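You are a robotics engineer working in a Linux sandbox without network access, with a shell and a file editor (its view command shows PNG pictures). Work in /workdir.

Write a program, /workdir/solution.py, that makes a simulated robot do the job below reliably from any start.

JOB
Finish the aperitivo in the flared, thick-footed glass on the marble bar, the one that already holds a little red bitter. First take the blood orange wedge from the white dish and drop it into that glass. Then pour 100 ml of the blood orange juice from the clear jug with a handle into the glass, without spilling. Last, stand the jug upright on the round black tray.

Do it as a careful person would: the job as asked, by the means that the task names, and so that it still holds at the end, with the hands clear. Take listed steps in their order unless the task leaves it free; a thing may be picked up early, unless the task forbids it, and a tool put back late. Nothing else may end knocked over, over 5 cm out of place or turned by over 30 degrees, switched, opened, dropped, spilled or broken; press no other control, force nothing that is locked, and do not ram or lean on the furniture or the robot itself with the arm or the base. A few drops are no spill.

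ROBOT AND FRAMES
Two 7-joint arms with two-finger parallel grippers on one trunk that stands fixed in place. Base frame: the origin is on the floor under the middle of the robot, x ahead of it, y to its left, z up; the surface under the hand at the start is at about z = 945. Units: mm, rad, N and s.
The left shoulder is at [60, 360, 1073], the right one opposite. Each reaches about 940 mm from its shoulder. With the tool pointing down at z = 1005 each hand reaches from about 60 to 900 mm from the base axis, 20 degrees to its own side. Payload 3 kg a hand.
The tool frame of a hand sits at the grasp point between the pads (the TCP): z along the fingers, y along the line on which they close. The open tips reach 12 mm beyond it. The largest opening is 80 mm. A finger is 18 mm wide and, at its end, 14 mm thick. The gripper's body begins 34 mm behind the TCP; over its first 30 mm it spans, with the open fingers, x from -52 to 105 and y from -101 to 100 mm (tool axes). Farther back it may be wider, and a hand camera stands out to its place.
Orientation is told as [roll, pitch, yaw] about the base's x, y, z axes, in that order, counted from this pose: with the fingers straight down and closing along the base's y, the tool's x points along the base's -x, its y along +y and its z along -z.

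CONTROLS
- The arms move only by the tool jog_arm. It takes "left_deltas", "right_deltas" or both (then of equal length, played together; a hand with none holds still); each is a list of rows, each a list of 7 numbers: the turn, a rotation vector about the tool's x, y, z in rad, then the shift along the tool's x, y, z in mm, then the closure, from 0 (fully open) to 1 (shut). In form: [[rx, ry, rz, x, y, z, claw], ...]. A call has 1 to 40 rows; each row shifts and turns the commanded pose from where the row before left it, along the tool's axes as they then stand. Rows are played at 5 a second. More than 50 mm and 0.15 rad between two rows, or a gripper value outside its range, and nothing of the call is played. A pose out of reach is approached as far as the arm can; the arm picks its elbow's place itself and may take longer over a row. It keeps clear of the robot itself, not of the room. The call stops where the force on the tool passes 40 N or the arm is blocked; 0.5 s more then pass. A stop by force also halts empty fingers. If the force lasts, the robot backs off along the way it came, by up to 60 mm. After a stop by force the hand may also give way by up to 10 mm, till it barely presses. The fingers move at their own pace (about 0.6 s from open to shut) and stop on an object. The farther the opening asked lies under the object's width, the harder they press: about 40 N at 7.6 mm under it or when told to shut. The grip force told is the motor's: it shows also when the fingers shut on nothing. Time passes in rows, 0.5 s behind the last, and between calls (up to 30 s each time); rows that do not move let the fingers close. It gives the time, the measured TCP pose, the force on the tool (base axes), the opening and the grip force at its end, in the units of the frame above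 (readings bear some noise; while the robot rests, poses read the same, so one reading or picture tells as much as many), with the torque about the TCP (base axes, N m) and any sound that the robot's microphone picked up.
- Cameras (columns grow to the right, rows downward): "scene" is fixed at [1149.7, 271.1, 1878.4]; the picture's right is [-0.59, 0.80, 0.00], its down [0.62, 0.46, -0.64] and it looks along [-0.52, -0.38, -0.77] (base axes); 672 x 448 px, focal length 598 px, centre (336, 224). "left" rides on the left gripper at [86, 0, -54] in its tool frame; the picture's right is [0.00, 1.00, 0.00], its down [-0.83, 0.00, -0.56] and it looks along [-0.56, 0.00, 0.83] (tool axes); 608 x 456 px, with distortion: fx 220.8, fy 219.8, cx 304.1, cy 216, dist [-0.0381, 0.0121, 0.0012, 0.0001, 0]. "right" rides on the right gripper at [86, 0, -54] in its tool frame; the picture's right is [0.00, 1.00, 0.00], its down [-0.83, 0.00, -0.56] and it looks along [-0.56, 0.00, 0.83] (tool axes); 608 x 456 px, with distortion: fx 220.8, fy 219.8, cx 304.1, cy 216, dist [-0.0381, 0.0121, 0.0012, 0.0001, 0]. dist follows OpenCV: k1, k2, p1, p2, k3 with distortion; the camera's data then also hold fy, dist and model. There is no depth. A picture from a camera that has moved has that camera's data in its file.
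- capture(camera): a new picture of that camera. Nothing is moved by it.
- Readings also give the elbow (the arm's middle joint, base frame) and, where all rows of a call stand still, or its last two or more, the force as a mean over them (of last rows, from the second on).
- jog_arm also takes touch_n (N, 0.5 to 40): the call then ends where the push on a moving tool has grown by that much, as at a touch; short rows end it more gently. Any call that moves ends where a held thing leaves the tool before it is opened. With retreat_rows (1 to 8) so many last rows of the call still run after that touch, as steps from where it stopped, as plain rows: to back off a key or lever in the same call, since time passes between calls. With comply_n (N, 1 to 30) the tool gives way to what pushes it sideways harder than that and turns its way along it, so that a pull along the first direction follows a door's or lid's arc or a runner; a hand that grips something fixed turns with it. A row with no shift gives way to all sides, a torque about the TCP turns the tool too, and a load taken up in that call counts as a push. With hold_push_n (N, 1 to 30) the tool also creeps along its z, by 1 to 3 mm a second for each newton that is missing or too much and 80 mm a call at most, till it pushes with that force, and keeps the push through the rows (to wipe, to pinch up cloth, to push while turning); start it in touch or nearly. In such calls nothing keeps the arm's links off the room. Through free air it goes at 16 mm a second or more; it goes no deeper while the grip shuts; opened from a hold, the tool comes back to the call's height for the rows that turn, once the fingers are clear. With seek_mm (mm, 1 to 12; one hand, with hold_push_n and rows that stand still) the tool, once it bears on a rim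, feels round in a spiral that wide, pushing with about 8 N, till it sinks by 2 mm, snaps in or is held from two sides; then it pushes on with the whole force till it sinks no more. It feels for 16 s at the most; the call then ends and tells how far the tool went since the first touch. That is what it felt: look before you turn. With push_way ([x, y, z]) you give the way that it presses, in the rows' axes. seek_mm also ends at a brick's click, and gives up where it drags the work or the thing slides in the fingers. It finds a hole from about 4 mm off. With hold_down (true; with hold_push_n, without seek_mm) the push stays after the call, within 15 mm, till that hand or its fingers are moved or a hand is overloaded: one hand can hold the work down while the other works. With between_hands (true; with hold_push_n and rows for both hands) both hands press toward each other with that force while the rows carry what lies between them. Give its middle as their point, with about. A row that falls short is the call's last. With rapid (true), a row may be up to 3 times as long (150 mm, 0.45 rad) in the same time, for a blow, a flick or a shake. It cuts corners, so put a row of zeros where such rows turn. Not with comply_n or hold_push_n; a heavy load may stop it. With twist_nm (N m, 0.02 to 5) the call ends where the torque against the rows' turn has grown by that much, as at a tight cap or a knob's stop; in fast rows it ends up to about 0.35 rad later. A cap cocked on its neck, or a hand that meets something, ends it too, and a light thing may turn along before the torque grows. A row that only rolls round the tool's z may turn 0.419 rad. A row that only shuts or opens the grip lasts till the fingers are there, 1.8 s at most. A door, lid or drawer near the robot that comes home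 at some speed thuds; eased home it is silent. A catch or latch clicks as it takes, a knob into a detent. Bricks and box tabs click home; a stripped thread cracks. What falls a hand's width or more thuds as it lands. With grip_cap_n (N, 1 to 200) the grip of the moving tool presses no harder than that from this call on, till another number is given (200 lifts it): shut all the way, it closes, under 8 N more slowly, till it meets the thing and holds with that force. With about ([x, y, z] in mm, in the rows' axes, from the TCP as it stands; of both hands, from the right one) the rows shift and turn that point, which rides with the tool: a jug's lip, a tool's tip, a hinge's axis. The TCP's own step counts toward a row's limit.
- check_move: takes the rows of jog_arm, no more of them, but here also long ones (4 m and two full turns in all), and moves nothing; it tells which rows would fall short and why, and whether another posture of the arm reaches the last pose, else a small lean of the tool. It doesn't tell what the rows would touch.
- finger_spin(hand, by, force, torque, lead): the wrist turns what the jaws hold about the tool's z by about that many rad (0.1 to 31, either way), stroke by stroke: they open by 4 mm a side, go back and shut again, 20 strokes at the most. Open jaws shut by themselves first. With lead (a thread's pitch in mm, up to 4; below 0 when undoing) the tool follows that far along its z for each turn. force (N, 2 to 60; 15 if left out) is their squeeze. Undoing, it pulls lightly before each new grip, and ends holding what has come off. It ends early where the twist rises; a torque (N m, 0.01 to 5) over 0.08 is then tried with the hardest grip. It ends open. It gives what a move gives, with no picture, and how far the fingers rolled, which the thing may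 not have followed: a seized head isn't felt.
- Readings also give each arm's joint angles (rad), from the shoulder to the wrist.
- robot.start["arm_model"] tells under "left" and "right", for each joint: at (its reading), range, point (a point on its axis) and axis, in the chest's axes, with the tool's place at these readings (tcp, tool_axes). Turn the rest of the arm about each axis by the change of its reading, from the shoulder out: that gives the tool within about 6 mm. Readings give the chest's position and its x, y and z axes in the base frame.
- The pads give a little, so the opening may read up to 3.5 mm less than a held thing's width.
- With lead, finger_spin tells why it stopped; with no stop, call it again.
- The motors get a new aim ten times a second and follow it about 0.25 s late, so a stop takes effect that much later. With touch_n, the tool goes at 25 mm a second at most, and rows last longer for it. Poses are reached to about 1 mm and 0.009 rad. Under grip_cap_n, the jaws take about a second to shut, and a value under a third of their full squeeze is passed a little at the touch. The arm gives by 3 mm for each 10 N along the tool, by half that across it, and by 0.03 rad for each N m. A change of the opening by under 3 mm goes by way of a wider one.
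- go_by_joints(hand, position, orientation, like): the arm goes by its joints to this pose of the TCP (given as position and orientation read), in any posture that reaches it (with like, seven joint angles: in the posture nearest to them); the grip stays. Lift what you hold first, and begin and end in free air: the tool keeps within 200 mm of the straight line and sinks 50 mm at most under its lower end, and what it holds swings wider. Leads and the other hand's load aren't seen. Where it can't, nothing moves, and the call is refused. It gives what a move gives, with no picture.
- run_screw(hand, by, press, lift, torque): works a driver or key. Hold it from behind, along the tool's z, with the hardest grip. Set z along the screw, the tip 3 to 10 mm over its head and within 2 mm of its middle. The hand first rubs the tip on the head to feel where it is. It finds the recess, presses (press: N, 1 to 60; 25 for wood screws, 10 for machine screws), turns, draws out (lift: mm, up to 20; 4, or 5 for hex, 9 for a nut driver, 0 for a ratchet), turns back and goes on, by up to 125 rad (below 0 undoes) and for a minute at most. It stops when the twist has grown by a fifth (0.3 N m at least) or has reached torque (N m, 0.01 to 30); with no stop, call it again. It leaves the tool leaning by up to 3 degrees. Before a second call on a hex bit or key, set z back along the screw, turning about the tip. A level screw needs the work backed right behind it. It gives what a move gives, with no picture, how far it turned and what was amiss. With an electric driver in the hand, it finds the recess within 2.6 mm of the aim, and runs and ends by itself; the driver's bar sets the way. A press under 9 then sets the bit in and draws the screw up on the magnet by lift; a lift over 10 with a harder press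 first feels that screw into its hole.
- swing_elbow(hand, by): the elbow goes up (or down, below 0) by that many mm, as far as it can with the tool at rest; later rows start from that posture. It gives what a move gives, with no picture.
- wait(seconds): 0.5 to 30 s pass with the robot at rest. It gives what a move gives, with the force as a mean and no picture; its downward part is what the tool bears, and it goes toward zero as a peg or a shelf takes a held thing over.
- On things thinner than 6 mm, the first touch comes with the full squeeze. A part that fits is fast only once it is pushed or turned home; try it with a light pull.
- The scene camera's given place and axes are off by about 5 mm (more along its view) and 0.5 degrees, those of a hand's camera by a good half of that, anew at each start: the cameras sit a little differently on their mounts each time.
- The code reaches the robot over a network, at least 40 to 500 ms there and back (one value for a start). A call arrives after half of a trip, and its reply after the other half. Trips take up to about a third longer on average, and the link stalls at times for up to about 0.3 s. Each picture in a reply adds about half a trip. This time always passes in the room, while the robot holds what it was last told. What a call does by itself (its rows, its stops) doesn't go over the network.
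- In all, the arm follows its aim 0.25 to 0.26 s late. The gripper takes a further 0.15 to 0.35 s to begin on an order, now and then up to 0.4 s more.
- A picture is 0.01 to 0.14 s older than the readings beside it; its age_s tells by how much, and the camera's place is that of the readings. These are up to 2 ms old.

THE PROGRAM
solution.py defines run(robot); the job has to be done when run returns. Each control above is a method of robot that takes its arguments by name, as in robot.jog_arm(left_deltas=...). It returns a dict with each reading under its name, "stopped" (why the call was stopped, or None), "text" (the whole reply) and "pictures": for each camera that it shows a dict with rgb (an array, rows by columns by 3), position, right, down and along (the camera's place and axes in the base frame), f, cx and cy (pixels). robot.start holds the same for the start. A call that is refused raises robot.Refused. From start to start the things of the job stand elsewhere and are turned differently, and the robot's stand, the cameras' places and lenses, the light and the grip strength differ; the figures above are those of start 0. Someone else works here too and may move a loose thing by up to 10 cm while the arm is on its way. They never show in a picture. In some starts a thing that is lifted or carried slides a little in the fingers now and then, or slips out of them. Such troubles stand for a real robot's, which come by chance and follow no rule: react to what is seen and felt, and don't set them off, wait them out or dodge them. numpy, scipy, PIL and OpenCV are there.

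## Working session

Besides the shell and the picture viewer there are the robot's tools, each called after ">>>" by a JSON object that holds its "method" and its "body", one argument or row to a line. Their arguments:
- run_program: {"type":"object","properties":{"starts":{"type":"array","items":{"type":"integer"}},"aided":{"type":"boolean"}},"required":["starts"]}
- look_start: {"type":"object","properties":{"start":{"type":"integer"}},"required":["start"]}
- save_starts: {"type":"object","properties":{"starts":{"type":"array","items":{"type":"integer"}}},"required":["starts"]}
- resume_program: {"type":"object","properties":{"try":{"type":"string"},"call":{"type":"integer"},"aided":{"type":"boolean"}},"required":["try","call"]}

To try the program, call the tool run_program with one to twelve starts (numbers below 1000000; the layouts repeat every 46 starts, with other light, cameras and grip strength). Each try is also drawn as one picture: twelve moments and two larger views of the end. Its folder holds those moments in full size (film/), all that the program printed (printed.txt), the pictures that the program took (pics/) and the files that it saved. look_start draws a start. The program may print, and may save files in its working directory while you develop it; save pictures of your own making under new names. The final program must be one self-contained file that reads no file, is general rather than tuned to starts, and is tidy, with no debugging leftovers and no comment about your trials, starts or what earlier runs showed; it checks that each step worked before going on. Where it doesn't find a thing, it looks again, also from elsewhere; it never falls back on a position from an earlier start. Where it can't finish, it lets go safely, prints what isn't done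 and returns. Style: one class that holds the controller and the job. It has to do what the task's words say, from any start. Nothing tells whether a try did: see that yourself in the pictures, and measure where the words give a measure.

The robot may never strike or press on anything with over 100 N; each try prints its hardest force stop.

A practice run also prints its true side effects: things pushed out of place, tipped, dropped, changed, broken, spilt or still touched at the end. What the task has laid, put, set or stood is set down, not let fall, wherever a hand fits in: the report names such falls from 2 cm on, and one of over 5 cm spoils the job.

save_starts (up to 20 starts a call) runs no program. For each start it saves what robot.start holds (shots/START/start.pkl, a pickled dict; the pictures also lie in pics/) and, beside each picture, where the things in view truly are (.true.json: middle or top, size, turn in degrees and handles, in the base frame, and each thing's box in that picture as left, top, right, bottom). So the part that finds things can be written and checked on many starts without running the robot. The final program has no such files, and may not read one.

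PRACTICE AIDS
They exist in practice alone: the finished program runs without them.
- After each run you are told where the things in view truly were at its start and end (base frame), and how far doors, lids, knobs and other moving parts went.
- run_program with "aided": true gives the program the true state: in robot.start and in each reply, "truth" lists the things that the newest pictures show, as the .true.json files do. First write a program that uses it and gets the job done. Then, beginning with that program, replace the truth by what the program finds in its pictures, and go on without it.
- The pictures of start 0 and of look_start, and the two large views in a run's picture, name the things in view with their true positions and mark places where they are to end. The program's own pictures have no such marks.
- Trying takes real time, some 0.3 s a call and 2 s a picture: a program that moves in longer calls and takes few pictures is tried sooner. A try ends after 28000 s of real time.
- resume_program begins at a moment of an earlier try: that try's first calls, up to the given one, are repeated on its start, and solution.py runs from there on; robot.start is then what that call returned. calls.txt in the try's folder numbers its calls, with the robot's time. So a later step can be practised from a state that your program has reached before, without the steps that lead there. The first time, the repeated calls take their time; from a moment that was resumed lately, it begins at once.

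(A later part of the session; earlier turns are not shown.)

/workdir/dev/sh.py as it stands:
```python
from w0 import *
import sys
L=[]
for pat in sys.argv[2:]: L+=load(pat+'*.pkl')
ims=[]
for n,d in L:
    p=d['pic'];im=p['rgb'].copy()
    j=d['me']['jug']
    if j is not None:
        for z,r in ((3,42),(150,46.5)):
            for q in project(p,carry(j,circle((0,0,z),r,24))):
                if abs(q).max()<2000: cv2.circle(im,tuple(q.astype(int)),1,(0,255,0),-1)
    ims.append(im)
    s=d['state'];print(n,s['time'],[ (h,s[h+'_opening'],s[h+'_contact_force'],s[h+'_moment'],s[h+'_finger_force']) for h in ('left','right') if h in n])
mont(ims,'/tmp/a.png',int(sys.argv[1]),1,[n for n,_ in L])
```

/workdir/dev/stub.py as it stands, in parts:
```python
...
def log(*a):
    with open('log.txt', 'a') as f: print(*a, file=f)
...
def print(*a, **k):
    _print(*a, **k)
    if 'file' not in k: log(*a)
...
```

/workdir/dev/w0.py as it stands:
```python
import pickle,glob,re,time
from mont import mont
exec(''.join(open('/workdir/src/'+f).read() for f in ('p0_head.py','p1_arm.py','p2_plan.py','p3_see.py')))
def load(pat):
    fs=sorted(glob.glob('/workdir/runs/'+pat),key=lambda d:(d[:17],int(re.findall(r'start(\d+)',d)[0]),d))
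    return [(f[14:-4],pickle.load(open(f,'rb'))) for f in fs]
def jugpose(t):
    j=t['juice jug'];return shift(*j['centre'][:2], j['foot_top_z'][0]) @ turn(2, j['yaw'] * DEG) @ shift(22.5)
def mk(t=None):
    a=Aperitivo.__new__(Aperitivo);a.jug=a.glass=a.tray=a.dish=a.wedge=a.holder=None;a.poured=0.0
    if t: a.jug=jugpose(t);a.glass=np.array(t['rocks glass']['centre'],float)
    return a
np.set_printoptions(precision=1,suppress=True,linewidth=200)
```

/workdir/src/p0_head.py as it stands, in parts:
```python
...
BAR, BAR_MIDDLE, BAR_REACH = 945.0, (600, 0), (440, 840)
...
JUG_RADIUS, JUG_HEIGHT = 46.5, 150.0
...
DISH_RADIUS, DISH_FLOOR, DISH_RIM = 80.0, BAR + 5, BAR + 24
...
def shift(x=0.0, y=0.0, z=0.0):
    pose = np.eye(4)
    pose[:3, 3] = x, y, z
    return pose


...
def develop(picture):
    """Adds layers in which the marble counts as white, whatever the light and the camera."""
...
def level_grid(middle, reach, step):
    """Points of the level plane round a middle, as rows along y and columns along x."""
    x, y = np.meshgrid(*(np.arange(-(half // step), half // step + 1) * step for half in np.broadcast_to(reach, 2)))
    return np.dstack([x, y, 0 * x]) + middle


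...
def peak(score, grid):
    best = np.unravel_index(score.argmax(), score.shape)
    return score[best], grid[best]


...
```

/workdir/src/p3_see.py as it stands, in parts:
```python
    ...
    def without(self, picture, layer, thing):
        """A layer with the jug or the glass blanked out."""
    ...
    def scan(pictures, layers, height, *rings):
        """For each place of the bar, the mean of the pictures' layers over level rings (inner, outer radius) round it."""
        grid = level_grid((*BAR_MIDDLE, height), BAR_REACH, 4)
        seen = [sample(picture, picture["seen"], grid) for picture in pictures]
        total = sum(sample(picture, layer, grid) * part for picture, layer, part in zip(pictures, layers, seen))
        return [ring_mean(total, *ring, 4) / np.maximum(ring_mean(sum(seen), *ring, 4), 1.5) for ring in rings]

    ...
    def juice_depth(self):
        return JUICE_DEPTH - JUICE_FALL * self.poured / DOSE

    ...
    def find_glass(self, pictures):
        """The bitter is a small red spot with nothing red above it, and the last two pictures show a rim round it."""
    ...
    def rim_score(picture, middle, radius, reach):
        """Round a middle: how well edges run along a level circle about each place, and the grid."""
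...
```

```bash
cd /workdir; for s in 47 59 46; do echo "=== $s"; grep -v "check_wedge" runs/022_start$s/log.txt | cut -c1-150 | head -48; done
```

```text
=== 47
24 #5 find_tray [ 568. -372.  945.] | 0.87 
24 #5 find_jug [484. 100. 945.] | 0.70 
24 #5 locate_glass [ 886.   21. 1072.] | (1.06, [ 886.   21. 1072.]) 
24 #5 find_glass [ 886.   21. 1072.] | (1.06, [ 886.   21. 1072.]) 
24 #5 find_wedge [648. 756. 945.] | 0.46 
24 #5 locate_wedge None | None 
24 #5 locate_wedge <[642.5 747.9 958.5] 159.5> | ((54.56, 74.20), 77.20, 3365) 
24 #5 plan_wedge (left, [-0.2  0.2 -0.5  1.6  0.1  1.4 -1. ], <[0. 0. 0.] -0.0>) | 0.45 
32 #6 locate_wedge <[768.  766.  958.5] 149.3> | ((44.00, 54.00), 90.00, 1376) 
Set back: the wedge is no longer where it was.
41 #6 let_go None | None 
62 #11 find_tray [ 568. -372.  945.] | 0.87 
62 #11 find_jug [484. 100. 945.] | 0.70 
62 #11 locate_glass [ 887.   23. 1072.] | (1.20, [ 887.   23. 1072.]) 
62 #11 find_glass [ 887.   23. 1072.] | (1.20, [ 887.   23. 1072.]) 
62 #11 find_wedge [628. 264. 945.] | 0.43 
62 #11 locate_wedge <[627.3 255.  958.5] 87.2> | ((71.16, 25.66), 87.32, 1318) 
62 #11 locate_wedge <[626.3 263.3 958.5] 88.2> | ((63.10, 25.64), 88.98, 1130) 
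62 #11 plan_wedge (left, [-0.7  0.1  0.9  1.8 -0.1  1.3 -1.4], <[0. 0. 0.] -0.0>) | 0.45 
70 #12 locate_wedge <[623.7 271.2 958.5] 92.9> | ((25.66, 67.18), 3.52, 1187) 
72 #13 locate_wedge <[623.7 271.8 958.5] 93.5> | ((23.56, 77.41), 5.55, 1283) 
77 STOP left stopped in row 10 (left hand): the force on the tool changed by as much as was asked; the  <[623.4 273.  962.2] 93.7> goal <[623.7 271.8 
91 #14 locate_glass [ 888.   23. 1072.] | (1.26, [ 888.   23. 1072.]) 
94 #15 locate_glass [ 888.   22. 1072.] | (1.13, [ 888.   22. 1072.]) 
100 #16 peel_in_glass True | 311.71 
110 #17 locate_jug <[482.  97. 945.] 57.5> | (0.97, 0.93) 
115 #18 locate_jug <[486.5 104.  945. ] 58.0> | (1.02, 1.16) 
118 #18 plan_jug (right, -1, [-0.9  0.6  1.4  1.9  1.   1.4 -0.4], None) | 0.38 
133 #19 fit_jug (0.14, <[485.  100.1 947.4] 57.7>) | [ 0.1 -0.9  2.4  0.   0.   0. ] 
140 #20 fit_jug (0.13, <[483.8 103.  947.4] 57.7>) | [1.9 1.7 2.4 0.  0.  0. ] 
148 #21 fit_jug (0.14, <[ 450.    53.  1023.1] 57.8>) | [0. 0. 0. 0. 0. 0.] 12.2
148 #21 see_hold 1.43 | [0. 0. 0. 0. 0. 0.] 12.2
148 #21 take_jug None | [0. 0. 0. 0. 0. 0.] 12.2
159 #21 watch None | None 12.6
159 #22 locate_glass [ 889.   23. 1072.] | (1.20, [ 889.   23. 1072.]) 12.6
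159 #23 fit_jug (0.13, <[ 705.2   39.9 1099.9] -5.4>) | [ 0.  0.  0. -0.  0.  0.] 12.6
159 #23 see_hold 2.64 | [ 0.  0.  0. -0.  0.  0.] 12.6
162 #24 locate_glass [ 889.   23. 1072.] | (1.19, [ 889.   23. 1072.]) 12.8
218 #24 weigh_jug 8.41 | None 12.7
218 #25 fit_jug (0.13, <[ 747.5   37.1 1058.3] -5.3>) | [ 0.  0.  0. -0.  0.  0.] 12.7
218 #25 see_hold 2.25 | [ 0.  0.  0. -0.  0.  0.] 12.7
218 #26 locate_glass [ 890.   24. 1072.] | (0.76, [ 890.   24. 1072.]) 12.7
277 #26 weigh_jug 7.79 | None 12.7
62 ml are poured.
   dash sag=2.25 amount=0.45 rows=8 top=63.32 run=0.62 brim=55.94
277 #27 fit_jug (0.14, <[ 749.9   38.1 1058.1] -5.2>) | [ 0.  0.  0. -0.  0.  0.] 12.7
277 #27 see_hold 1.84 | [ 0.  0.  0. -0.  0.  0.] 12.7
277 #28 locate_glass [ 890.   24. 1072.] | (0.72, [ 890.   24. 1072.]) 12.7
=== 59
28 #5 find_tray [ 572. -480.  945.] | 0.81 
28 #5 find_jug [ 484. -120.  945.] | 0.74 
28 #5 locate_glass [ 894.   72. 1072.] | (1.05, [ 894.   72. 1072.]) 
28 #5 find_glass [ 894.   72. 1072.] | (1.05, [ 894.   72. 1072.]) 
28 #5 find_wedge [624.  76. 945.] | 0.49 
28 #5 locate_wedge <[626.5  78.2 958.5] 87.4> | ((67.10, 27.02), 88.09, 1245) 
28 #5 locate_wedge <[634.3  84.2 958.5] 92.4> | ((27.61, 64.04), 1.06, 1321) 
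28 #5 plan_wedge (left, [-0.2  0.3  0.8  1.6 -0.2  1.4 -0.9], <[0. 0. 0.] -0.0>) | 0.45 
36 #6 locate_wedge <[621.8  88.5 963.5] 93.5> | ((25.06, 64.20), 2.49, 1093) 
38 #7 locate_wedge <[622.3  90.9 963.5] 93.8> | ((23.17, 71.34), 4.97, 1106) 
58 #8 locate_glass [ 893.   73. 1072.] | (1.25, [ 893.   73. 1072.]) 
61 #9 locate_glass [ 894.   73. 1072.] | (1.21, [ 894.   73. 1072.]) 
68 #10 peel_in_glass True | 355.04 
80 #11 locate_jug <[ 485. -122.  945.] -47.5> | (1.06, 1.16) 
84 #12 locate_jug <[ 489.  -121.5  945. ] -47.5> | (1.09, 1.09) 
88 #12 plan_jug (right, -1, [-1.7  0.4  1.7  2.1  1.   1.8 -0.5], (0.89, right, [-0.9 -0.4  1.1  1.8  0.4  1.5 -0.9], (<[ 526.5 -142.3 1224. ] -117.5>
137 STOP right stopped in row 5 (right hand): the force on the tool changed by as much as was asked; the  <[ 504.7  -79.  1085.9] -21.2> goal <[ 502.8
148 #13 shift_jug None | None 
152 #14 locate_jug <[ 488.9 -118.4  945. ] 49.5> | (1.08, 0.99) 
156 #15 locate_jug <[ 492.9 -118.4  945. ] 50.5> | (1.09, 1.07) 
160 #15 plan_jug (right, -1, [-1.6  0.4  1.6  2.1  1.   1.9 -0.5], None) | 0.29 
175 #16 fit_jug (0.18, <[ 490.  -123.5  946.6] 50.0>) | [-4.5 -2.7  1.6  0.   0.   0. ] 
182 STOP right stopped in row 1 (right hand): the force on the tool passed its limit at 43 N (the reading <[ 453.4 -162.5 1074.5] -149.9> goal <[ 453.
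Set back: the handle is not in the fingers.
194 #16 let_go None | None 
219 #21 find_tray [ 572. -484.  945.] | 0.81 
219 #21 find_jug [ 488. -116.  945.] | 0.75 
219 #21 locate_glass [ 894.   72. 1072.] | (1.27, [ 894.   72. 1072.]) 
219 #21 find_glass [ 894.   72. 1072.] | (1.27, [ 894.   72. 1072.]) 
223 #22 locate_jug <[ 489.  -118.5  945. ] 49.5> | (1.05, 0.93) 
228 #23 locate_jug <[ 493. -118.  945.] 50.5> | (1.08, 1.07) 
231 #23 plan_jug (right, -1, [-1.6  0.4  1.6  2.1  1.   1.9 -0.5], None) | 0.29 
261 #24 fit_jug (0.17, <[ 489.9 -122.9  946.7] 50.0>) | [-4.3 -2.1  1.7  0.   0.   0. ] 
268 #25 fit_jug (0.18, <[ 489.9 -117.9  943.3] 50.0>) | [-0.5  1.  -1.7  0.   0.   0. ] 
277 #26 fit_jug (0.19, <[ 451.7 -165.6 1020.9] 50.0>) | [0. 0. 0. 0. 0. 0.] 12.3
277 #26 see_hold 1.22 | [0. 0. 0. 0. 0. 0.] 12.3
277 #26 take_jug None | [0. 0. 0. 0. 0. 0.] 12.3
290 #26 watch None | None 12.3
290 #27 locate_glass [ 896.   64. 1072.] | (0.54, [ 896.   64. 1072.]) 12.3
290 #28 fit_jug (0.21, <[ 741.7  170.2 1098.5] -32.6>) | [ 0.  0.  0. -0.  0.  0.] 12.3
290 #28 see_hold 1.10 | [ 0.  0.  0. -0.  0.  0.] 12.3
294 #29 locate_glass [ 899.   63. 1072.] | (0.59, [ 899.   63. 1072.]) 12.3
352 #29 weigh_jug 8.43 | None 12.2
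352 #30 fit_jug (0.20, <[ 777.9  139.8 1059.2] -32.2>) | [ 0.  0.  0. -0.  0.  0.] 12.2
352 #30 see_hold 0.62 | [ 0.  0.  0. -0.  0.  0.] 12.2
352 #31 locate_glass None | (0.30, [ 900.   64. 1072.]) 12.2
352 #32 locate_glass [ 898.   70. 1072.] | (0.92, [ 898.   70. 1072.]) 12.2
413 #32 weigh_jug 8.00 | None 12.2
=== 46
26 #5 find_tray [ 604. -440.  945.] | 0.84 
26 #5 find_jug [ 620. -104.  945.] | 0.58 
26 #5 locate_glass [ 892.   19. 1072.] | (1.09, [ 892.   19. 1072.]) 
26 #5 find_glass [ 892.   19. 1072.] | (1.09, [ 892.   19. 1072.]) 
26 #5 find_wedge [688. 204. 945.] | 0.51 
26 #5 locate_wedge <[687.8 203.4 958.5] 85.4> | ((70.49, 25.73), 86.37, 1272) 
26 #5 locate_wedge <[688.  204.5 958.5] 89.3> | ((63.00, 28.00), 90.00, 1402) 
26 #5 plan_wedge (left, [-0.2  0.2  0.5  1.6 -0.1  1.4 -1.3], <[0. 0. 0.] -0.0>) | 0.45 
34 #6 locate_wedge <[689.9 218.5 963.5] 93.2> | ((25.11, 66.16), 2.60, 1137) 
36 #7 locate_wedge <[690.4 219.4 963.5] 92.1> | ((24.25, 74.17), 4.03, 1233) 
55 #8 locate_glass [ 889.   19. 1072.] | (1.29, [ 889.   19. 1072.]) 
58 #9 locate_glass [ 889.   18. 1072.] | (1.25, [ 889.   18. 1072.]) 
65 #10 peel_in_glass True | 367.20 
76 #11 locate_jug <[ 618.5 -101.5  945. ] 5.5> | (1.14, 1.15) 
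82 #12 locate_jug <[ 619.5 -101.   945. ] 6.0> | (1.16, 1.13) 
85 #12 plan_jug (right, 1, [ 0.2  0.4  0.9  1.7 -1.6  2.3  0.5], None) | 0.50 
103 #13 fit_jug (0.15, <[616.7 -99.  946.6] 5.8>) | [-2.1  2.5  1.6  0.   0.   0. ] 
110 #14 fit_jug (0.13, <[ 620.8 -103.3  942.6] 5.8>) | [ 1.5 -2.2 -2.4  0.   0.   0. ] 
119 #15 fit_jug (0.15, <[ 557.1 -107.1 1019.5] 5.8>) | [0. 0. 0. 0. 0. 0.] 12.3
119 #15 see_hold 2.52 | [0. 0. 0. 0. 0. 0.] 12.3
119 #15 take_jug None | [0. 0. 0. 0. 0. 0.] 12.3
131 #15 watch None | None 12.3
131 #16 locate_glass [ 886.   19. 1072.] | (1.20, [ 886.   19. 1072.]) 12.3
131 #17 fit_jug (0.18, <[ 832.9 -148.9 1097.2] 69.4>) | [0. 0. 0. 0. 0. 0.] 12.3
131 #17 see_hold 1.15 | [0. 0. 0. 0. 0. 0.] 12.3
134 #18 locate_glass [ 886.   19. 1072.] | (1.22, [ 886.   19. 1072.]) 12.3
191 #18 weigh_jug 8.41 | None 12.4
191 #19 fit_jug (0.17, <[ 840.9 -111.4 1053.9] 69.9>) | [ 0.  0.  0. -0. -0.  0.] 12.4
191 #19 see_hold -2.14 | [ 0.  0.  0. -0. -0.  0.] 12.4
191 #20 locate_glass [ 887.   19. 1072.] | (1.10, [ 887.   19. 1072.]) 12.4
252 #20 weigh_jug 7.68 | None 12.4
73 ml are poured.
   dash sag=-2.14 amount=0.45 rows=8 top=63.32 run=0.73 brim=55.22
252 #21 fit_jug (0.17, <[ 833.1 -122.5 1059.4] 69.7>) | [0. 0. 0. 0. 0. 0.] 12.4
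252 #21 see_hold 0.85 | [0. 0. 0. 0. 0. 0.] 12.4
252 #22 locate_glass [ 887.   19. 1072.] | (1.18, [ 887.   19. 1072.]) 12.4
311 #22 weigh_jug 7.58 | None 12.3
83 ml are poured.
   dash sag=0.85 amount=0.27 rows=4 top=64.82 run=0.10 brim=61.64
311 #23 fit_jug (0.17, <[ 837.9 -115.9 1055.9] 69.4>) | [0. 0. 0. 0. 0. 0.] 12.3
311 #23 see_hold 0.91 | [0. 0. 0. 0. 0. 0.] 12.3
311 #24 locate_glass [ 887.   19. 1072.] | (1.17, [ 887.   19. 1072.]) 12.3
370 #24 weigh_jug 7.45 | None 12.3
96 ml are poured.
   dash sag=0.91 amount=0.17 rows=4 top=66.43 run=0.13 brim=62.69
376 #27 see_tray True | (0.92, [ 605. -445.  969.], ((0.73, [ 604. -446.  969.]), (0.03, [ 718. -321.  969.]), (0.30, [ 591. -405.  969.]))) 12.4
376 #28 fit_jug (0.13, <[ 823.9 -152.4 1012.1] 69.4>) | [0.  0.  0.  0.1 0.  0. ] 12.4
376 #28 see_hold 1.66 | [0.  0.  0.  0.1 0.  0. ] 12.4
```

```bash
cd /workdir/dev; python sh.py 3 022_start47/c01 022_start47/c02 022_start47/c03 022_start47/c04 022_start47/c05 022_start47/c06 >/dev/null; ls -d ../runs/*/ | sed 's/_start.*//' | uniq -c | tail -12; for r in 017 018 019 020; do ls ../runs/${r}_start1 2>/dev/null | tr '\n' ' '; echo; done; cat w5.py | head -40
```

```text
      1 ../runs/014
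      1 ../runs/015
      1 ../runs/016
      1 ../runs/017
      6 ../runs/018
     12 ../runs/019
     12 ../runs/020
     12 ../runs/021
     12 ../runs/022
      1 ../runs/023
      1 ../runs/024
      1 ../runs/025

c01_right_park.pkl c02_left_park.pkl c03_left_wedge.pkl c04_left_wedge.pkl c05_left_wg.pkl c06_left_wl.pkl c07_left_wj.pkl c08_left_wlost.pkl c09_left_wlost.pkl c10_scene_lost.pkl calls.txt film film.png pics printed.txt solution.py 
c01_right_park.pkl c02_left_park.pkl c03_left_wedge.pkl c04_left_wedge.pkl c05_left_glass.pkl c06_left_glass.pkl c07_left_wd2.pkl c08_right_jug.pkl c09_right_jug.pkl c10_right_jug.pkl c11_right_in.pkl c12_right_hk.pkl c13_right_up.pkl c14_left_glass.pkl c15_right_carry.pkl c16_left_glass.pkl c17_left_poured.pkl c18_left_poured.pkl c19_left_tray.pkl c20_right_tray.pkl c21_left_tray.pkl c22_right_tray.pkl c23_right_jug.pkl calls.txt film film.png pics printed.txt solution.py 

from w0 import *
ims=[];labs=[]
for s in (0,1,5,6,10):
    D=[x for x in load(f'019_start{s}/c*.pkl') if x[1]['holder'] and x[1]['holder'] in x[0]]
    a=mk()
    for n,d in [D[0],D[2],D[4]]:
        a.state=d['state'];tool=a.measured(d['holder']);p=develop(d['pic']);J=tool@np.linalg.inv(d['hold'])@shift(-2)
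        im=cv2.cvtColor(np.clip(60+p['tint']*400,0,255).astype('u1'),cv2.COLOR_GRAY2RGB)
        for z in (4,55):
            for u,v in project(p,carry(J,circle((0,0,z),43,90))).astype(int): cv2.circle(im,(int(u),int(v)),0,(0,255,0))
        e=a.juice_outline(p,J)
        if e is not None:
            for u,v in np.round(project(p,p['position']+100*e)).astype(int): im[v,u]=(255,0,0)
        ims.append(im[220:420]);labs.append(n)
mont(ims,'a.png',3,.85,labs)
```

View /tmp/a.png

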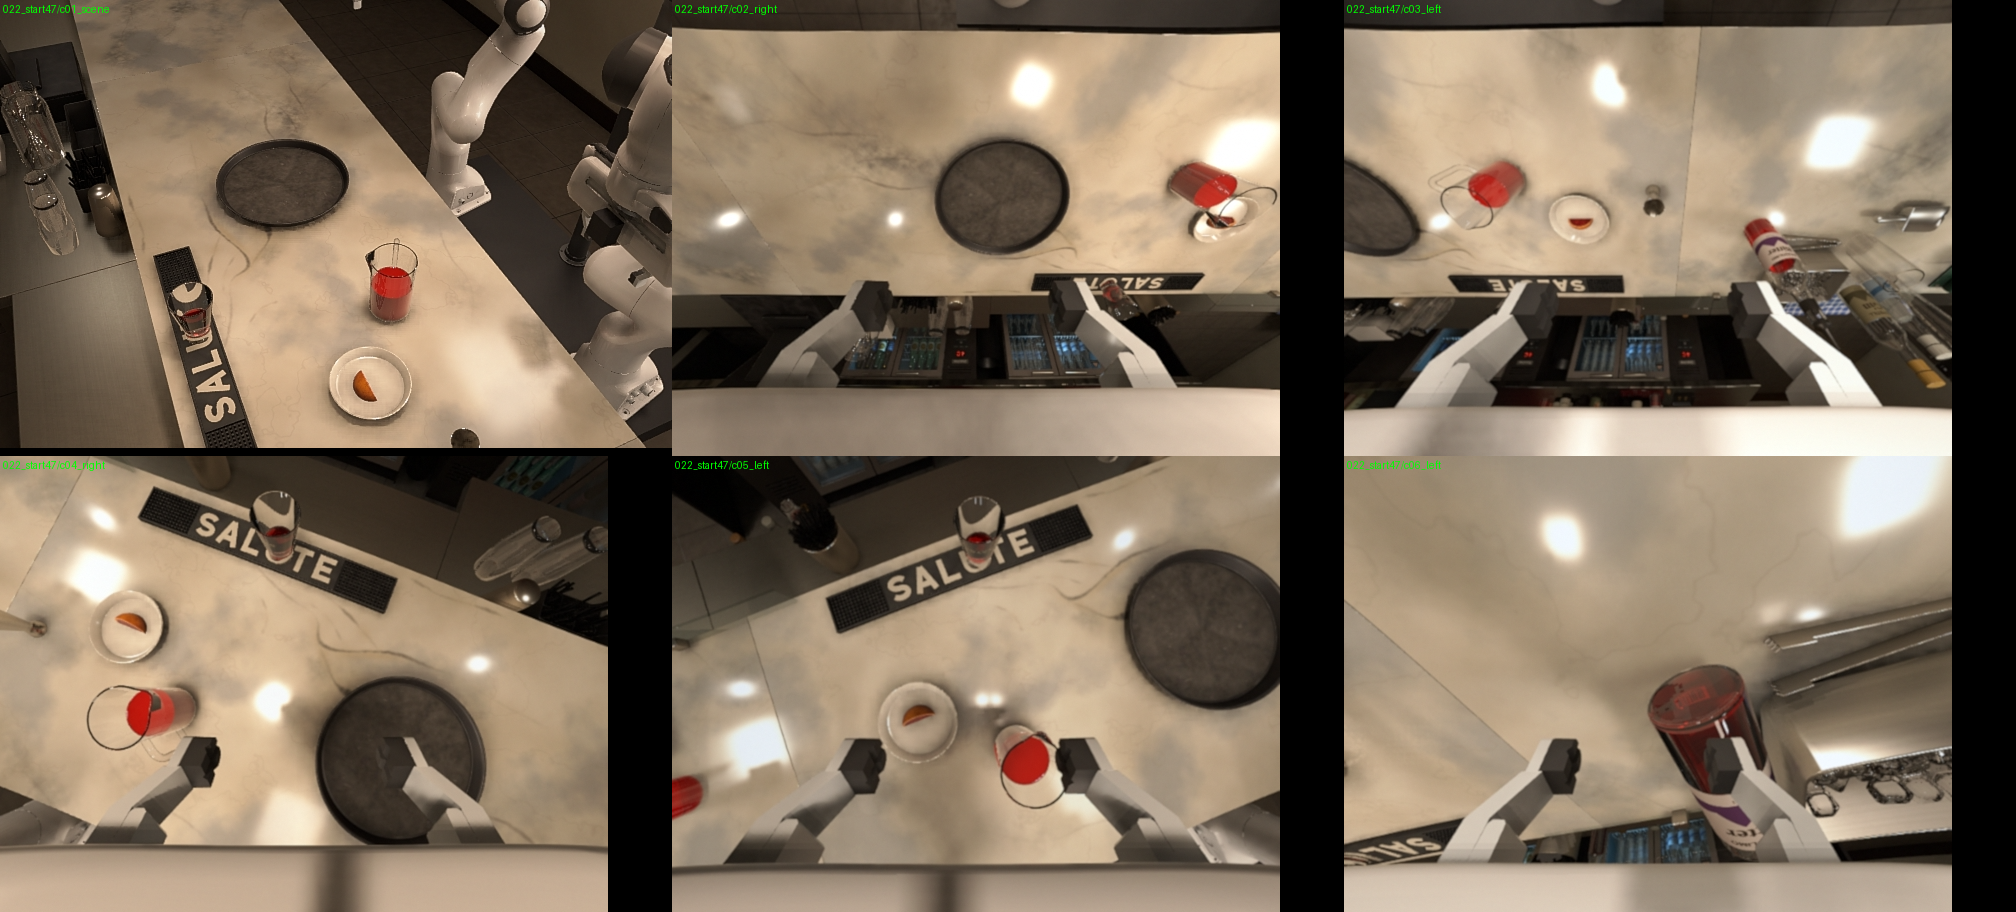

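```bash
cd /workdir/dev; cat > s1.py <<'E'
from w0 import *
import json
def surveys():
    for pat in ('021','022'):
        L=load(pat+'_start*/c*.pkl');D=dict(L);names=[n for n,_ in L]
        for run in sorted({n.split('/')[0] for n in names}):
            f='/workdir/runs/'+run+('/printed.txt' if pat=='021' else '/log.txt')
            txt=open(f).read()
            ks=[int(m) for m in re.findall(r'#(\d+) find_tray',txt)]
            get=lambda k:[D[n] for n in names if n.startswith(run+'/c%02d_'%k)][0]
            for k in ks:
                try: ds=[get(j) for j in range(k-4,k+1)]
                except IndexError: continue
                if 'dist' in ds[0]['pic']: continue
                me=ds[-1]['me']
                yield run,k,[develop(d['pic']) for d in ds],me.get('poured',(82-me.get('juice',82))/18)
def peaks(score,n):
    grid=level_grid((*BAR_MIDDLE,BAR),BAR_REACH,4);score=score.copy();out=[]
    for _ in range(n):
        s,p=peak(score,grid);out.append((s,p));score[np.linalg.norm(grid[...,:2]-p[:2],axis=2)<70]=-9
    return out
def ring(a,P,p,z,R,reach):
    f=[ndimage.maximum_filter(a.rim_score(q,(p[0],p[1],z),R,reach)[0],13) for q in P]
    f=np.array(f);k=np.unravel_index(np.sort(f,0)[-2:].sum(0).argmax(),f.shape[1:]);return np.sort(f[:,k[0],k[1]])[::-1]
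if __name__=='__main__':
  for run,k,P,q in surveys():
    a=mk();a.poured=q
    layers=[p['red'] for p in P]
    disc,around=a.scan(P,layers,BAR+a.juice_depth(),(0,40),(50,70));above,=a.scan(P,layers,BAR+JUG_HEIGHT,(0,25))
    pk=peaks(disc-around-.5*above,2)
    line='%s #%d jug '%(run,k)+' '.join('%.2f@%d,%d r%.2f'%(s,p[0],p[1],ring(a,P,p,BAR+149,JUG_RADIUS,20)[:2].mean()) for s,p in pk)
    if k==5:
        a.jug=shift(*pk[0][1]);a.glass=a.find_glass(P)
        for w in (0.5,0.0):
            layers=[a.without(p,np.maximum(p['orange'],a.without(p,w*p['red'],'jug')),'glass') for p in P]
            disc,around=a.scan(P,layers,BAR+22,(0,22),(44,60));above,=a.scan(P,layers,BAR+120,(0,22))
            line+=' | '+' '.join('%.2f@%d,%d'%(s,p[0],p[1])+(' r%.2f'%ring(a,P,p,DISH_RIM,DISH_RADIUS,35)[:2].mean() if w else '') for s,p in peaks(disc-2*around-.5*above,2))
    print(line)
E
python s1.py
```

```text
021_start12 #5 jug 0.77@508,96 r0.86 0.28@720,812 r0.13 | 0.54@624,292 r0.68 0.40@644,756 r0.08 | 0.51@624,292 0.01@184,488
021_start12 #35 jug 0.62@476,-432 r0.62 0.34@628,720 r0.10
021_start13 #5 jug 0.74@480,-124 r0.76 0.23@656,720 r0.15 | 0.50@620,76 r0.72 0.38@640,804 r0.11 | 0.45@624,76 0.02@492,348
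021_start13 #25 jug 0.75@484,-120 r0.86 0.23@656,724 r0.15
021_start13 #37 jug 0.75@484,-120 r0.86 0.23@656,720 r0.15
021_start13 #49 jug 0.75@484,-120 r0.85 0.23@656,720 r0.15
021_start13 #77 jug 0.50@568,-500 r0.72 0.33@632,764 r0.19
021_start16 #5 jug 0.63@580,-4 r0.84 0.36@652,640 r0.06 | 0.52@560,156 r0.77 0.32@784,812 r0.10 | 0.47@560,156 0.01@1036,-564
021_start16 #40 jug 0.49@488,-488 r0.51 0.38@652,660 r0.02
021_start18 #5 jug 0.78@432,-80 r0.70 0.36@592,676 r0.19 | 0.55@536,208 r0.70 0.32@596,764 r0.15 | 0.50@536,208 0.01@1028,360
021_start18 #38 jug 0.57@448,-368 r0.75 0.46@592,708 r0.09
021_start2 #5 jug 0.73@620,96 r0.82 0.36@652,768 r0.14 | 0.50@676,340 r0.71 0.27@704,816 r0.07 | 0.43@680,340 0.02@256,-336
021_start2 #38 jug 0.56@556,-368 r0.52 0.39@668,784 r0.14
021_start24 #5 jug 0.73@652,124 r0.78 0.31@648,636 r0.10 | 0.54@628,336 r0.64 0.28@644,696 r0.10 | 0.48@628,332 0.01@768,240
021_start24 #38 jug 0.69@552,-200 r0.75 0.37@644,660 r0.14
021_start36 #5 jug 0.78@500,144 r0.79 0.35@644,768 r0.16 | 0.46@672,400 r0.75 0.26@696,816 r0.07 | 0.40@676,396 0.02@228,-348
021_start36 #28 jug 0.81@508,140 r0.77 0.34@644,768 r0.16
021_start36 #41 jug 0.80@512,144 r0.77 0.34@644,768 r0.16
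021_start36 #58 jug 0.81@512,144 r0.76 0.35@652,772 r0.16
021_start36 #65 jug 0.81@512,144 r0.76 0.35@652,772 r0.16
021_start4 #5 jug 0.73@712,48 r0.86 0.35@604,772 r0.18 | 0.61@488,252 r0.64 0.28@648,808 r0.08 | 0.59@488,252 0.01@404,456
021_start4 #38 jug 0.52@620,-304 r0.56 0.39@616,788 r0.19
021_start44 #5 jug 0.75@692,-120 r0.80 0.28@636,684 r0.05 | 0.55@624,40 r0.76 0.44@648,756 r0.09 | 0.49@628,40 0.00@424,24
021_start44 #22 jug 0.76@692,-120 r0.77 0.27@640,684 r0.05
021_start44 #34 jug 0.75@688,-120 r0.80 0.28@640,684 r0.04
021_start44 #43 jug 0.75@684,-120 r0.81 0.29@636,684 r0.04
021_start44 #55 jug 0.75@676,-132 r0.80 0.29@636,684 r0.04
021_start6 #5 jug 0.73@652,-104 r0.89 0.30@656,684 r0.13 | 0.57@664,204 r0.71 0.25@640,756 r0.10 | 0.48@664,204 0.03@1040,-524
021_start6 #36 jug 0.58@476,-420 r0.70 0.35@632,732 r0.19
021_start7 #5 jug 0.58@660,-20 r0.82 0.36@608,648 r0.08 | 0.49@576,216 r0.77 0.31@716,816 r0.14 | 0.46@576,220 0.06@1040,556
021_start7 #38 jug 0.58@504,-436 r0.59 0.36@600,668 r0.08
021_start9 #5 jug 0.73@544,264 r0.74 0.36@600,768 r0.17 | 0.53@628,440 r0.76 0.29@644,812 r0.07 | 0.51@628,440 0.01@976,-316
021_start9 #30 jug 0.72@552,264 r0.67 0.37@604,776 r0.17
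021_start9 #41 jug 0.73@548,264 r0.68 0.37@604,776 r0.17
021_start9 #52 jug 0.73@548,256 r0.70 0.37@604,776 r0.15
021_start9 #63 jug 0.72@552,256 r0.70 0.37@604,776 r0.15
022_start46 #5 jug 0.58@620,-104 r0.81 0.26@596,736 r0.18 | 0.51@688,204 r0.70 0.40@652,756 r0.11 | 0.45@688,204 0.00@724,-64
022_start46 #37 jug 0.70@640,-464 r0.64 0.31@644,700 r0.08
022_start47 #5 jug 0.70@484,100 r0.78 0.27@636,688 r0.05 | 0.46@648,756 r0.08 0.43@628,264 r0.73 | 0.40@628,264 0.01@992,-376
022_start47 #11 jug 0.70@484,100 r0.80 0.43@696,752 r0.06
022_start47 #43 jug 0.59@580,-380 r0.48 0.42@720,768 r0.08
022_start49 #5 jug 0.66@784,-184 r0.70 0.36@644,640 r0.07 | 0.49@624,80 r0.73 0.33@644,708 r0.13 | 0.46@628,80 0.00@844,-16
022_start49 #36 jug 0.49@640,684 r0.16 0.48@564,-524 r0.57
022_start49 #41 jug 0.50@640,684 r0.16 0.49@564,-524 r0.57
022_start49 #46 jug 0.50@640,684 r0.17 0.49@564,-524 r0.56
022_start49 #51 jug 0.49@640,684 r0.16 0.49@564,-524 r0.56
022_start49 #56 jug 0.49@564,-524 r0.56 0.49@640,684 r0.16
022_start51 #5 jug 0.71@624,148 r0.75 0.27@732,824 r0.20 | 0.56@624,324 r0.64 0.29@640,756 r0.14 | 0.50@624,324 0.03@1036,-512
022_start51 #41 jug 0.71@552,-204 r0.74 0.27@896,28 r0.39
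022_start52 #5 jug 0.68@652,-100 r0.88 0.33@656,684 r0.17 | 0.46@664,208 r0.65 0.29@644,760 r0.13 | 0.42@668,212 0.01@540,524
022_start52 #41 jug 0.63@472,-420 r0.65 0.32@652,708 r0.16
022_start54 #5 jug 0.68@668,-4 r0.75 0.29@720,808 r0.14 | 0.64@472,208 r0.74 0.43@644,756 r0.09 | 0.60@472,208 0.01@968,-508
022_start54 #41 jug 0.67@516,-308 r0.49 0.38@624,716 r0.13
022_start55 #5 jug 0.74@540,260 r0.77 0.40@600,768 r0.17 | 0.45@620,440 r0.81 0.31@644,808 r0.05 | 0.39@624,440 0.04@956,-728
022_start55 #40 jug 0.48@604,-112 r0.74 0.43@612,784 r0.17
022_start56 #5 jug 0.71@644,-44 r0.81 0.29@720,812 r0.15 | 0.63@484,204 r0.69 0.44@644,756 r0.08 | 0.59@484,204 0.01@1040,344
022_start56 #37 jug 0.70@488,-316 r0.67 0.31@628,720 r0.15
022_start59 #5 jug 0.74@484,-120 r0.78 0.36@596,756 r0.17 | 0.49@624,76 r0.78 0.30@640,800 r0.04 | 0.47@628,80 0.01@1040,-448
022_start59 #21 jug 0.75@488,-116 r0.88 0.36@596,756 r0.18
022_start59 #51 jug 0.56@568,-496 r0.60 0.39@608,772 r0.17
022_start70 #5 jug 0.69@652,120 r0.77 0.29@652,624 r0.13 | 0.49@624,332 r0.64 0.30@644,700 r0.13 | 0.44@628,328 0.03@1032,-572
022_start70 #37 jug 0.74@552,-200 r0.72 0.37@900,-20 r0.31
022_start82 #5 jug 0.73@500,140 r0.82 0.37@648,764 r0.17 | 0.44@672,396 r0.72 0.27@700,812 r0.07 | 0.36@676,396 0.01@996,-688
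022_start82 #43 jug 0.68@648,-368 r0.59 0.40@660,780 r0.16
022_start90 #5 jug 0.69@692,-120 r0.77 0.34@672,680 r0.15 | 0.49@624,36 r0.65 0.37@648,748 r0.12 | 0.44@628,36 0.01@464,284
022_start90 #21 jug 0.35@668,680 r0.14 0.24@728,812 r0.13
022_start90 #26 jug 0.34@672,680 r0.15 0.25@728,812 r0.13
022_start90 #31 jug 0.35@672,680 r0.16 0.24@728,812 r0.13
022_start90 #36 jug 0.34@672,680 r0.15 0.25@728,812 r0.13
022_start90 #41 jug 0.35@668,680 r0.16 0.25@724,816 r0.12
```

```bash
cd /workdir; ls; ls src dev; wc -l src/*; cat src/p0_head.py
```

```text
__pycache__
dev
pics
runs
shots
solution.py
src
src_021
src_aided
start0
dev:
a.png
b.png
b.sh
bx.sh
c.png
crop.py
e1.py
e10.py
e11.py
e12.py
e13.py
e2.py
e20.py
e3.py
e4.py
e5.py
e6.py
e7.py
e8.py
e9.py
g1.py
g2.py
g3.py
g4.py
geo1.py
h1.py
k1.py
k2.py
k3.py
k4.py
k5.py
kin.py
kin2.py
lib.py
m0.png
m1.png
m2.png
m3.png
model.py
mont.py
mp.py
mq.py
o0.txt
o1.txt
r.sh
reachB.py
res.py
s1.py
sh.py
stub.py
t2.py
t3.py
t4.py
t5.py
t6.py
t7.py
t_plan.py
tr.py
v0.py
v1.py
v2.py
v3.py
v4.py
w0.py
w1.py
w2.py
w3.py
w4.py
w5.py
w6.py
w7.py
w8.py
x1.py

src:
p0_head.py
p1_arm.py
p2_plan.py
p3_see.py
p4_job.py
  168 src/p0_head.py
  165 src/p1_arm.py
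  253 src/p2_plan.py
  192 src/p3_see.py
  451 src/p4_job.py
 1229 total
"""Finishes the aperitivo: wedge into the glass, 100 ml of juice on top, jug onto the tray.

Lengths are in mm, angles in rad, forces in N. A pose is a 4 x 4 matrix in the base frame.
"""
import contextlib
import itertools
import warnings

import cv2
import numpy as np
from scipy import ndimage
from scipy.optimize import brentq, least_squares
from scipy.spatial.transform import Rotation

DEG = np.pi / 180
HANDS = ("right", "left")
BAR, BAR_MIDDLE, BAR_REACH = 945.0, (600, 0), (440, 840)
TOOL_DOWN = np.diag([-1.0, 1.0, -1.0])

# The jug's frame stands on the middle of its base; the handle is on its -x side.
JUG_RADIUS, JUG_HEIGHT = 46.5, 150.0
TOP_BAR, HANDLE_OUT = 123.0, 89.0
HOOK_OUT, HOOK_SKEW = 58.0, 20 * DEG
GLASS_RADIUS, GLASS_RIM = 44.0, BAR + 127
DISH_RADIUS, DISH_FLOOR, DISH_RIM = 80.0, BAR + 5, BAR + 24
TRAY_RADIUS, TRAY_FLOOR, TRAY_RIM = 175.0, BAR + 5, BAR + 24
JUICE_RADIUS, JUICE_FLOOR, JUICE_DEPTH, JUICE_FALL = 42.0, 3.0, 82.0, 18.0
BITTER, DRINK, DRINK_RISE = BAR + 43, BAR + 80, 24.0

# 100 ml of juice weigh this much. In the full jug it reaches the lip at BRIM degrees; each further one pours PER_DEGREE.
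DOSE, BRIM, PER_DEGREE = 1.0, 57.2, 0.165

# Balls (x, y, z, radius) that cover the hand in the tool frame, the right forearm in the wrist's, and the jug.
TOOL_BALLS = np.array([[0, 0, -8, 14], [0, 70, -62, 31], [0, -70, -62, 31], [0, 0, -66, 34], [86, 0, -56, 24],
                       [-34, 0, -52, 20], [0, 0, -140, 52], [0, 0, -205, 56], [0, 0, -265, 52]], float)
ARM_BALLS = np.array([[0, 0, 0, 64], [0, 80, 0, 60], [0, 88, -60, 44], [0, 80, -120, 44], [0, 45, -180, 58],
                      [0, 0, -230, 66], [0, 0, -300, 70]], float)
JUG_BALLS = np.array([[27, 0, 12, 20], [-27, 0, 12, 20], [0, 27, 12, 20], [0, -27, 12, 20],
                      [0, 0, 50, 46], [0, 0, 80, 46], [0, 0, 110, 46]], float)
WEDGE_BALLS = np.array([[20, 0, 0, 18], [-20, 0, 0, 18]], float)
GRIPPER_ROW, SHARED_REACH = 385, 520
CAMERA, CAMERA_LEAN = np.array([86.0, 0, -54]), 34 * DEG


def shift(x=0.0, y=0.0, z=0.0):
    pose = np.eye(4)
    pose[:3, 3] = x, y, z
    return pose


def turn(axis, angle):
    """Turns about the axis numbered 0, 1 or 2, for one angle or an array of them."""
    angle = np.asarray(angle, float)
    pose = np.tile(np.eye(4), angle.shape + (1, 1))
    i, j = (axis + 1) % 3, (axis + 2) % 3
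    pose[..., i, i] = pose[..., j, j] = np.cos(angle)
    pose[..., j, i] = np.sin(angle)
    pose[..., i, j] = -np.sin(angle)
    return pose


def pointing(place, heading, pitch):
    """A tool pose with the fingers pitched below the heading and the camera on top."""
    return shift(*place) @ turn(2, heading) @ turn(1, np.pi / 2 + pitch) @ turn(2, np.pi)


def carry(pose, points):
    return np.asarray(points, float) @ pose[..., :3, :3].swapaxes(-1, -2) + pose[..., None, :3, 3]


def gap(a, b):
    """The shift and the rotation vector from pose a to pose b, in base axes."""
    spin = Rotation.from_matrix(b[..., :3, :3] @ a[..., :3, :3].swapaxes(-1, -2)).as_rotvec()
    return b[..., :3, 3] - a[..., :3, 3], spin


def in_steps(poses, mm, rad):
    """The straight ways from pose to pose, cut into even steps."""
    steps = []
    for a, b in zip(poses, poses[1:]):
        way, spin = gap(a, b)
        count = max(1, int(np.ceil(max(np.linalg.norm(way) / mm, np.linalg.norm(spin) / rad))))
        parts = np.arange(1, count + 1)[:, None] / count
        block = np.tile(a, (count, 1, 1))
        block[:, :3, :3] = Rotation.from_rotvec(spin * parts).as_matrix() @ a[:3, :3]
        block[:, :3, 3] += way * parts
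        steps.extend(block)
    return steps


def bearing(vector):
    return np.arctan2(vector[1], vector[0])


def wrapped(angle):
    return (angle + np.pi) % (2 * np.pi) - np.pi


def project(picture, points):
    """The pixels at which a picture shows points; far outside it for points that it can't show."""
    offset = np.asarray(points, float) - picture["position"]
    depth = np.maximum(offset @ picture["along"], 1e-3)
    x, y = (np.clip(offset @ picture[axis] / depth, -3, 3) for axis in ("right", "down"))
    k1, k2, p1, p2, k3 = picture.get("dist", np.zeros(5))
    r2 = x * x + y * y
    bend = 1 + r2 * (k1 + r2 * (k2 + r2 * k3))
    x, y = x * bend + 2 * p1 * x * y + p2 * (r2 + 2 * x * x), y * bend + p1 * (r2 + 2 * y * y) + 2 * p2 * x * y
    return np.stack([picture["f"] * x + picture["cx"], picture.get("fy", picture["f"]) * y + picture["cy"]], -1)


def develop(picture):
    """Adds layers in which the marble counts as white, whatever the light and the camera."""
    rgb = cv2.GaussianBlur(picture["rgb"].astype(np.float32), (0, 0), 0.6)
    pixels = rgb[::4, ::4].reshape(-1, 3)
    pixels = pixels[pixels.max(1) <= max(250, np.median(pixels.max(1)))]
    marble = np.median(pixels[pixels.min(1) >= np.percentile(pixels.min(1), 65)], 0)
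    r, g, b = np.moveaxis(rgb / (marble + 1), 2, 0)
    tint, yellow, light = (r - g) / (r + 0.08), (g - b) / (r + 0.08), np.log((r + g + b) / 3 + 0.06)
    seen = np.ones_like(light)
    if "dist" in picture:
        seen[GRIPPER_ROW:] = 0
    return dict(picture, tint=tint, light=light, seen=seen, dark=np.clip((-0.4 - light) / 0.4, 0, 1),
                red=np.clip((tint - 0.3) / 0.25, 0, 1), orange=np.clip(np.minimum(yellow - 0.1, tint - 0.15) / 0.1, 0, 1))


def level_grid(middle, reach, step):
    """Points of the level plane round a middle, as rows along y and columns along x."""
    x, y = np.meshgrid(*(np.arange(-(half // step), half // step + 1) * step for half in np.broadcast_to(reach, 2)))
    return np.dstack([x, y, 0 * x]) + middle


def sample(picture, layer, grid):
    """A layer's values at a two-dimensional array of points."""
    return cv2.remap(layer, project(picture, grid).astype(np.float32), None, cv2.INTER_LINEAR)


def ring_mean(flat, inner, outer, step, weight=np.ones_like):
    """For each place of a level grid, the mean over a ring round it, weighted by a function of the bearing."""
    x, y, _ = np.moveaxis(level_grid(0, outer, step), 2, 0)
    ring = (np.hypot(x, y) >= inner) & (np.hypot(x, y) <= outer)
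    kernel = ring * weight(np.arctan2(y, x)) / ring.sum()
    return cv2.filter2D(flat, -1, kernel.astype(np.float32), borderType=cv2.BORDER_CONSTANT)


def peak(score, grid):
    best = np.unravel_index(score.argmax(), score.shape)
    return score[best], grid[best]


def circle(middle, radius, count=24):
    angles = np.arange(count) * 2 * np.pi / count
    return np.c_[radius * np.cos(angles), radius * np.sin(angles), np.zeros(count)] + middle


class Aperitivo:
    def __init__(self, robot):
        self.robot = robot
        self.state = robot.start
        self.aim = {hand: self.measured(hand) for hand in HANDS}
        self.claw = {hand: 0.0 for hand in HANDS}
        self.limits = np.array(robot.start["arm_model"]["right"]["range"], float).T
        self.shoulder = {hand: np.add(robot.start["arm_model"][hand]["point"][0], robot.start["chest position"])
                         for hand in HANDS}
        self.jug = self.glass = self.tray = self.dish = self.wedge = None
        self.holder = self.hold = self.hold_when_taken = self.stood = self.full = None
        self.way_back = {hand: [] for hand in HANDS}
        self.attempt, self.poured = 0, 0.0
```

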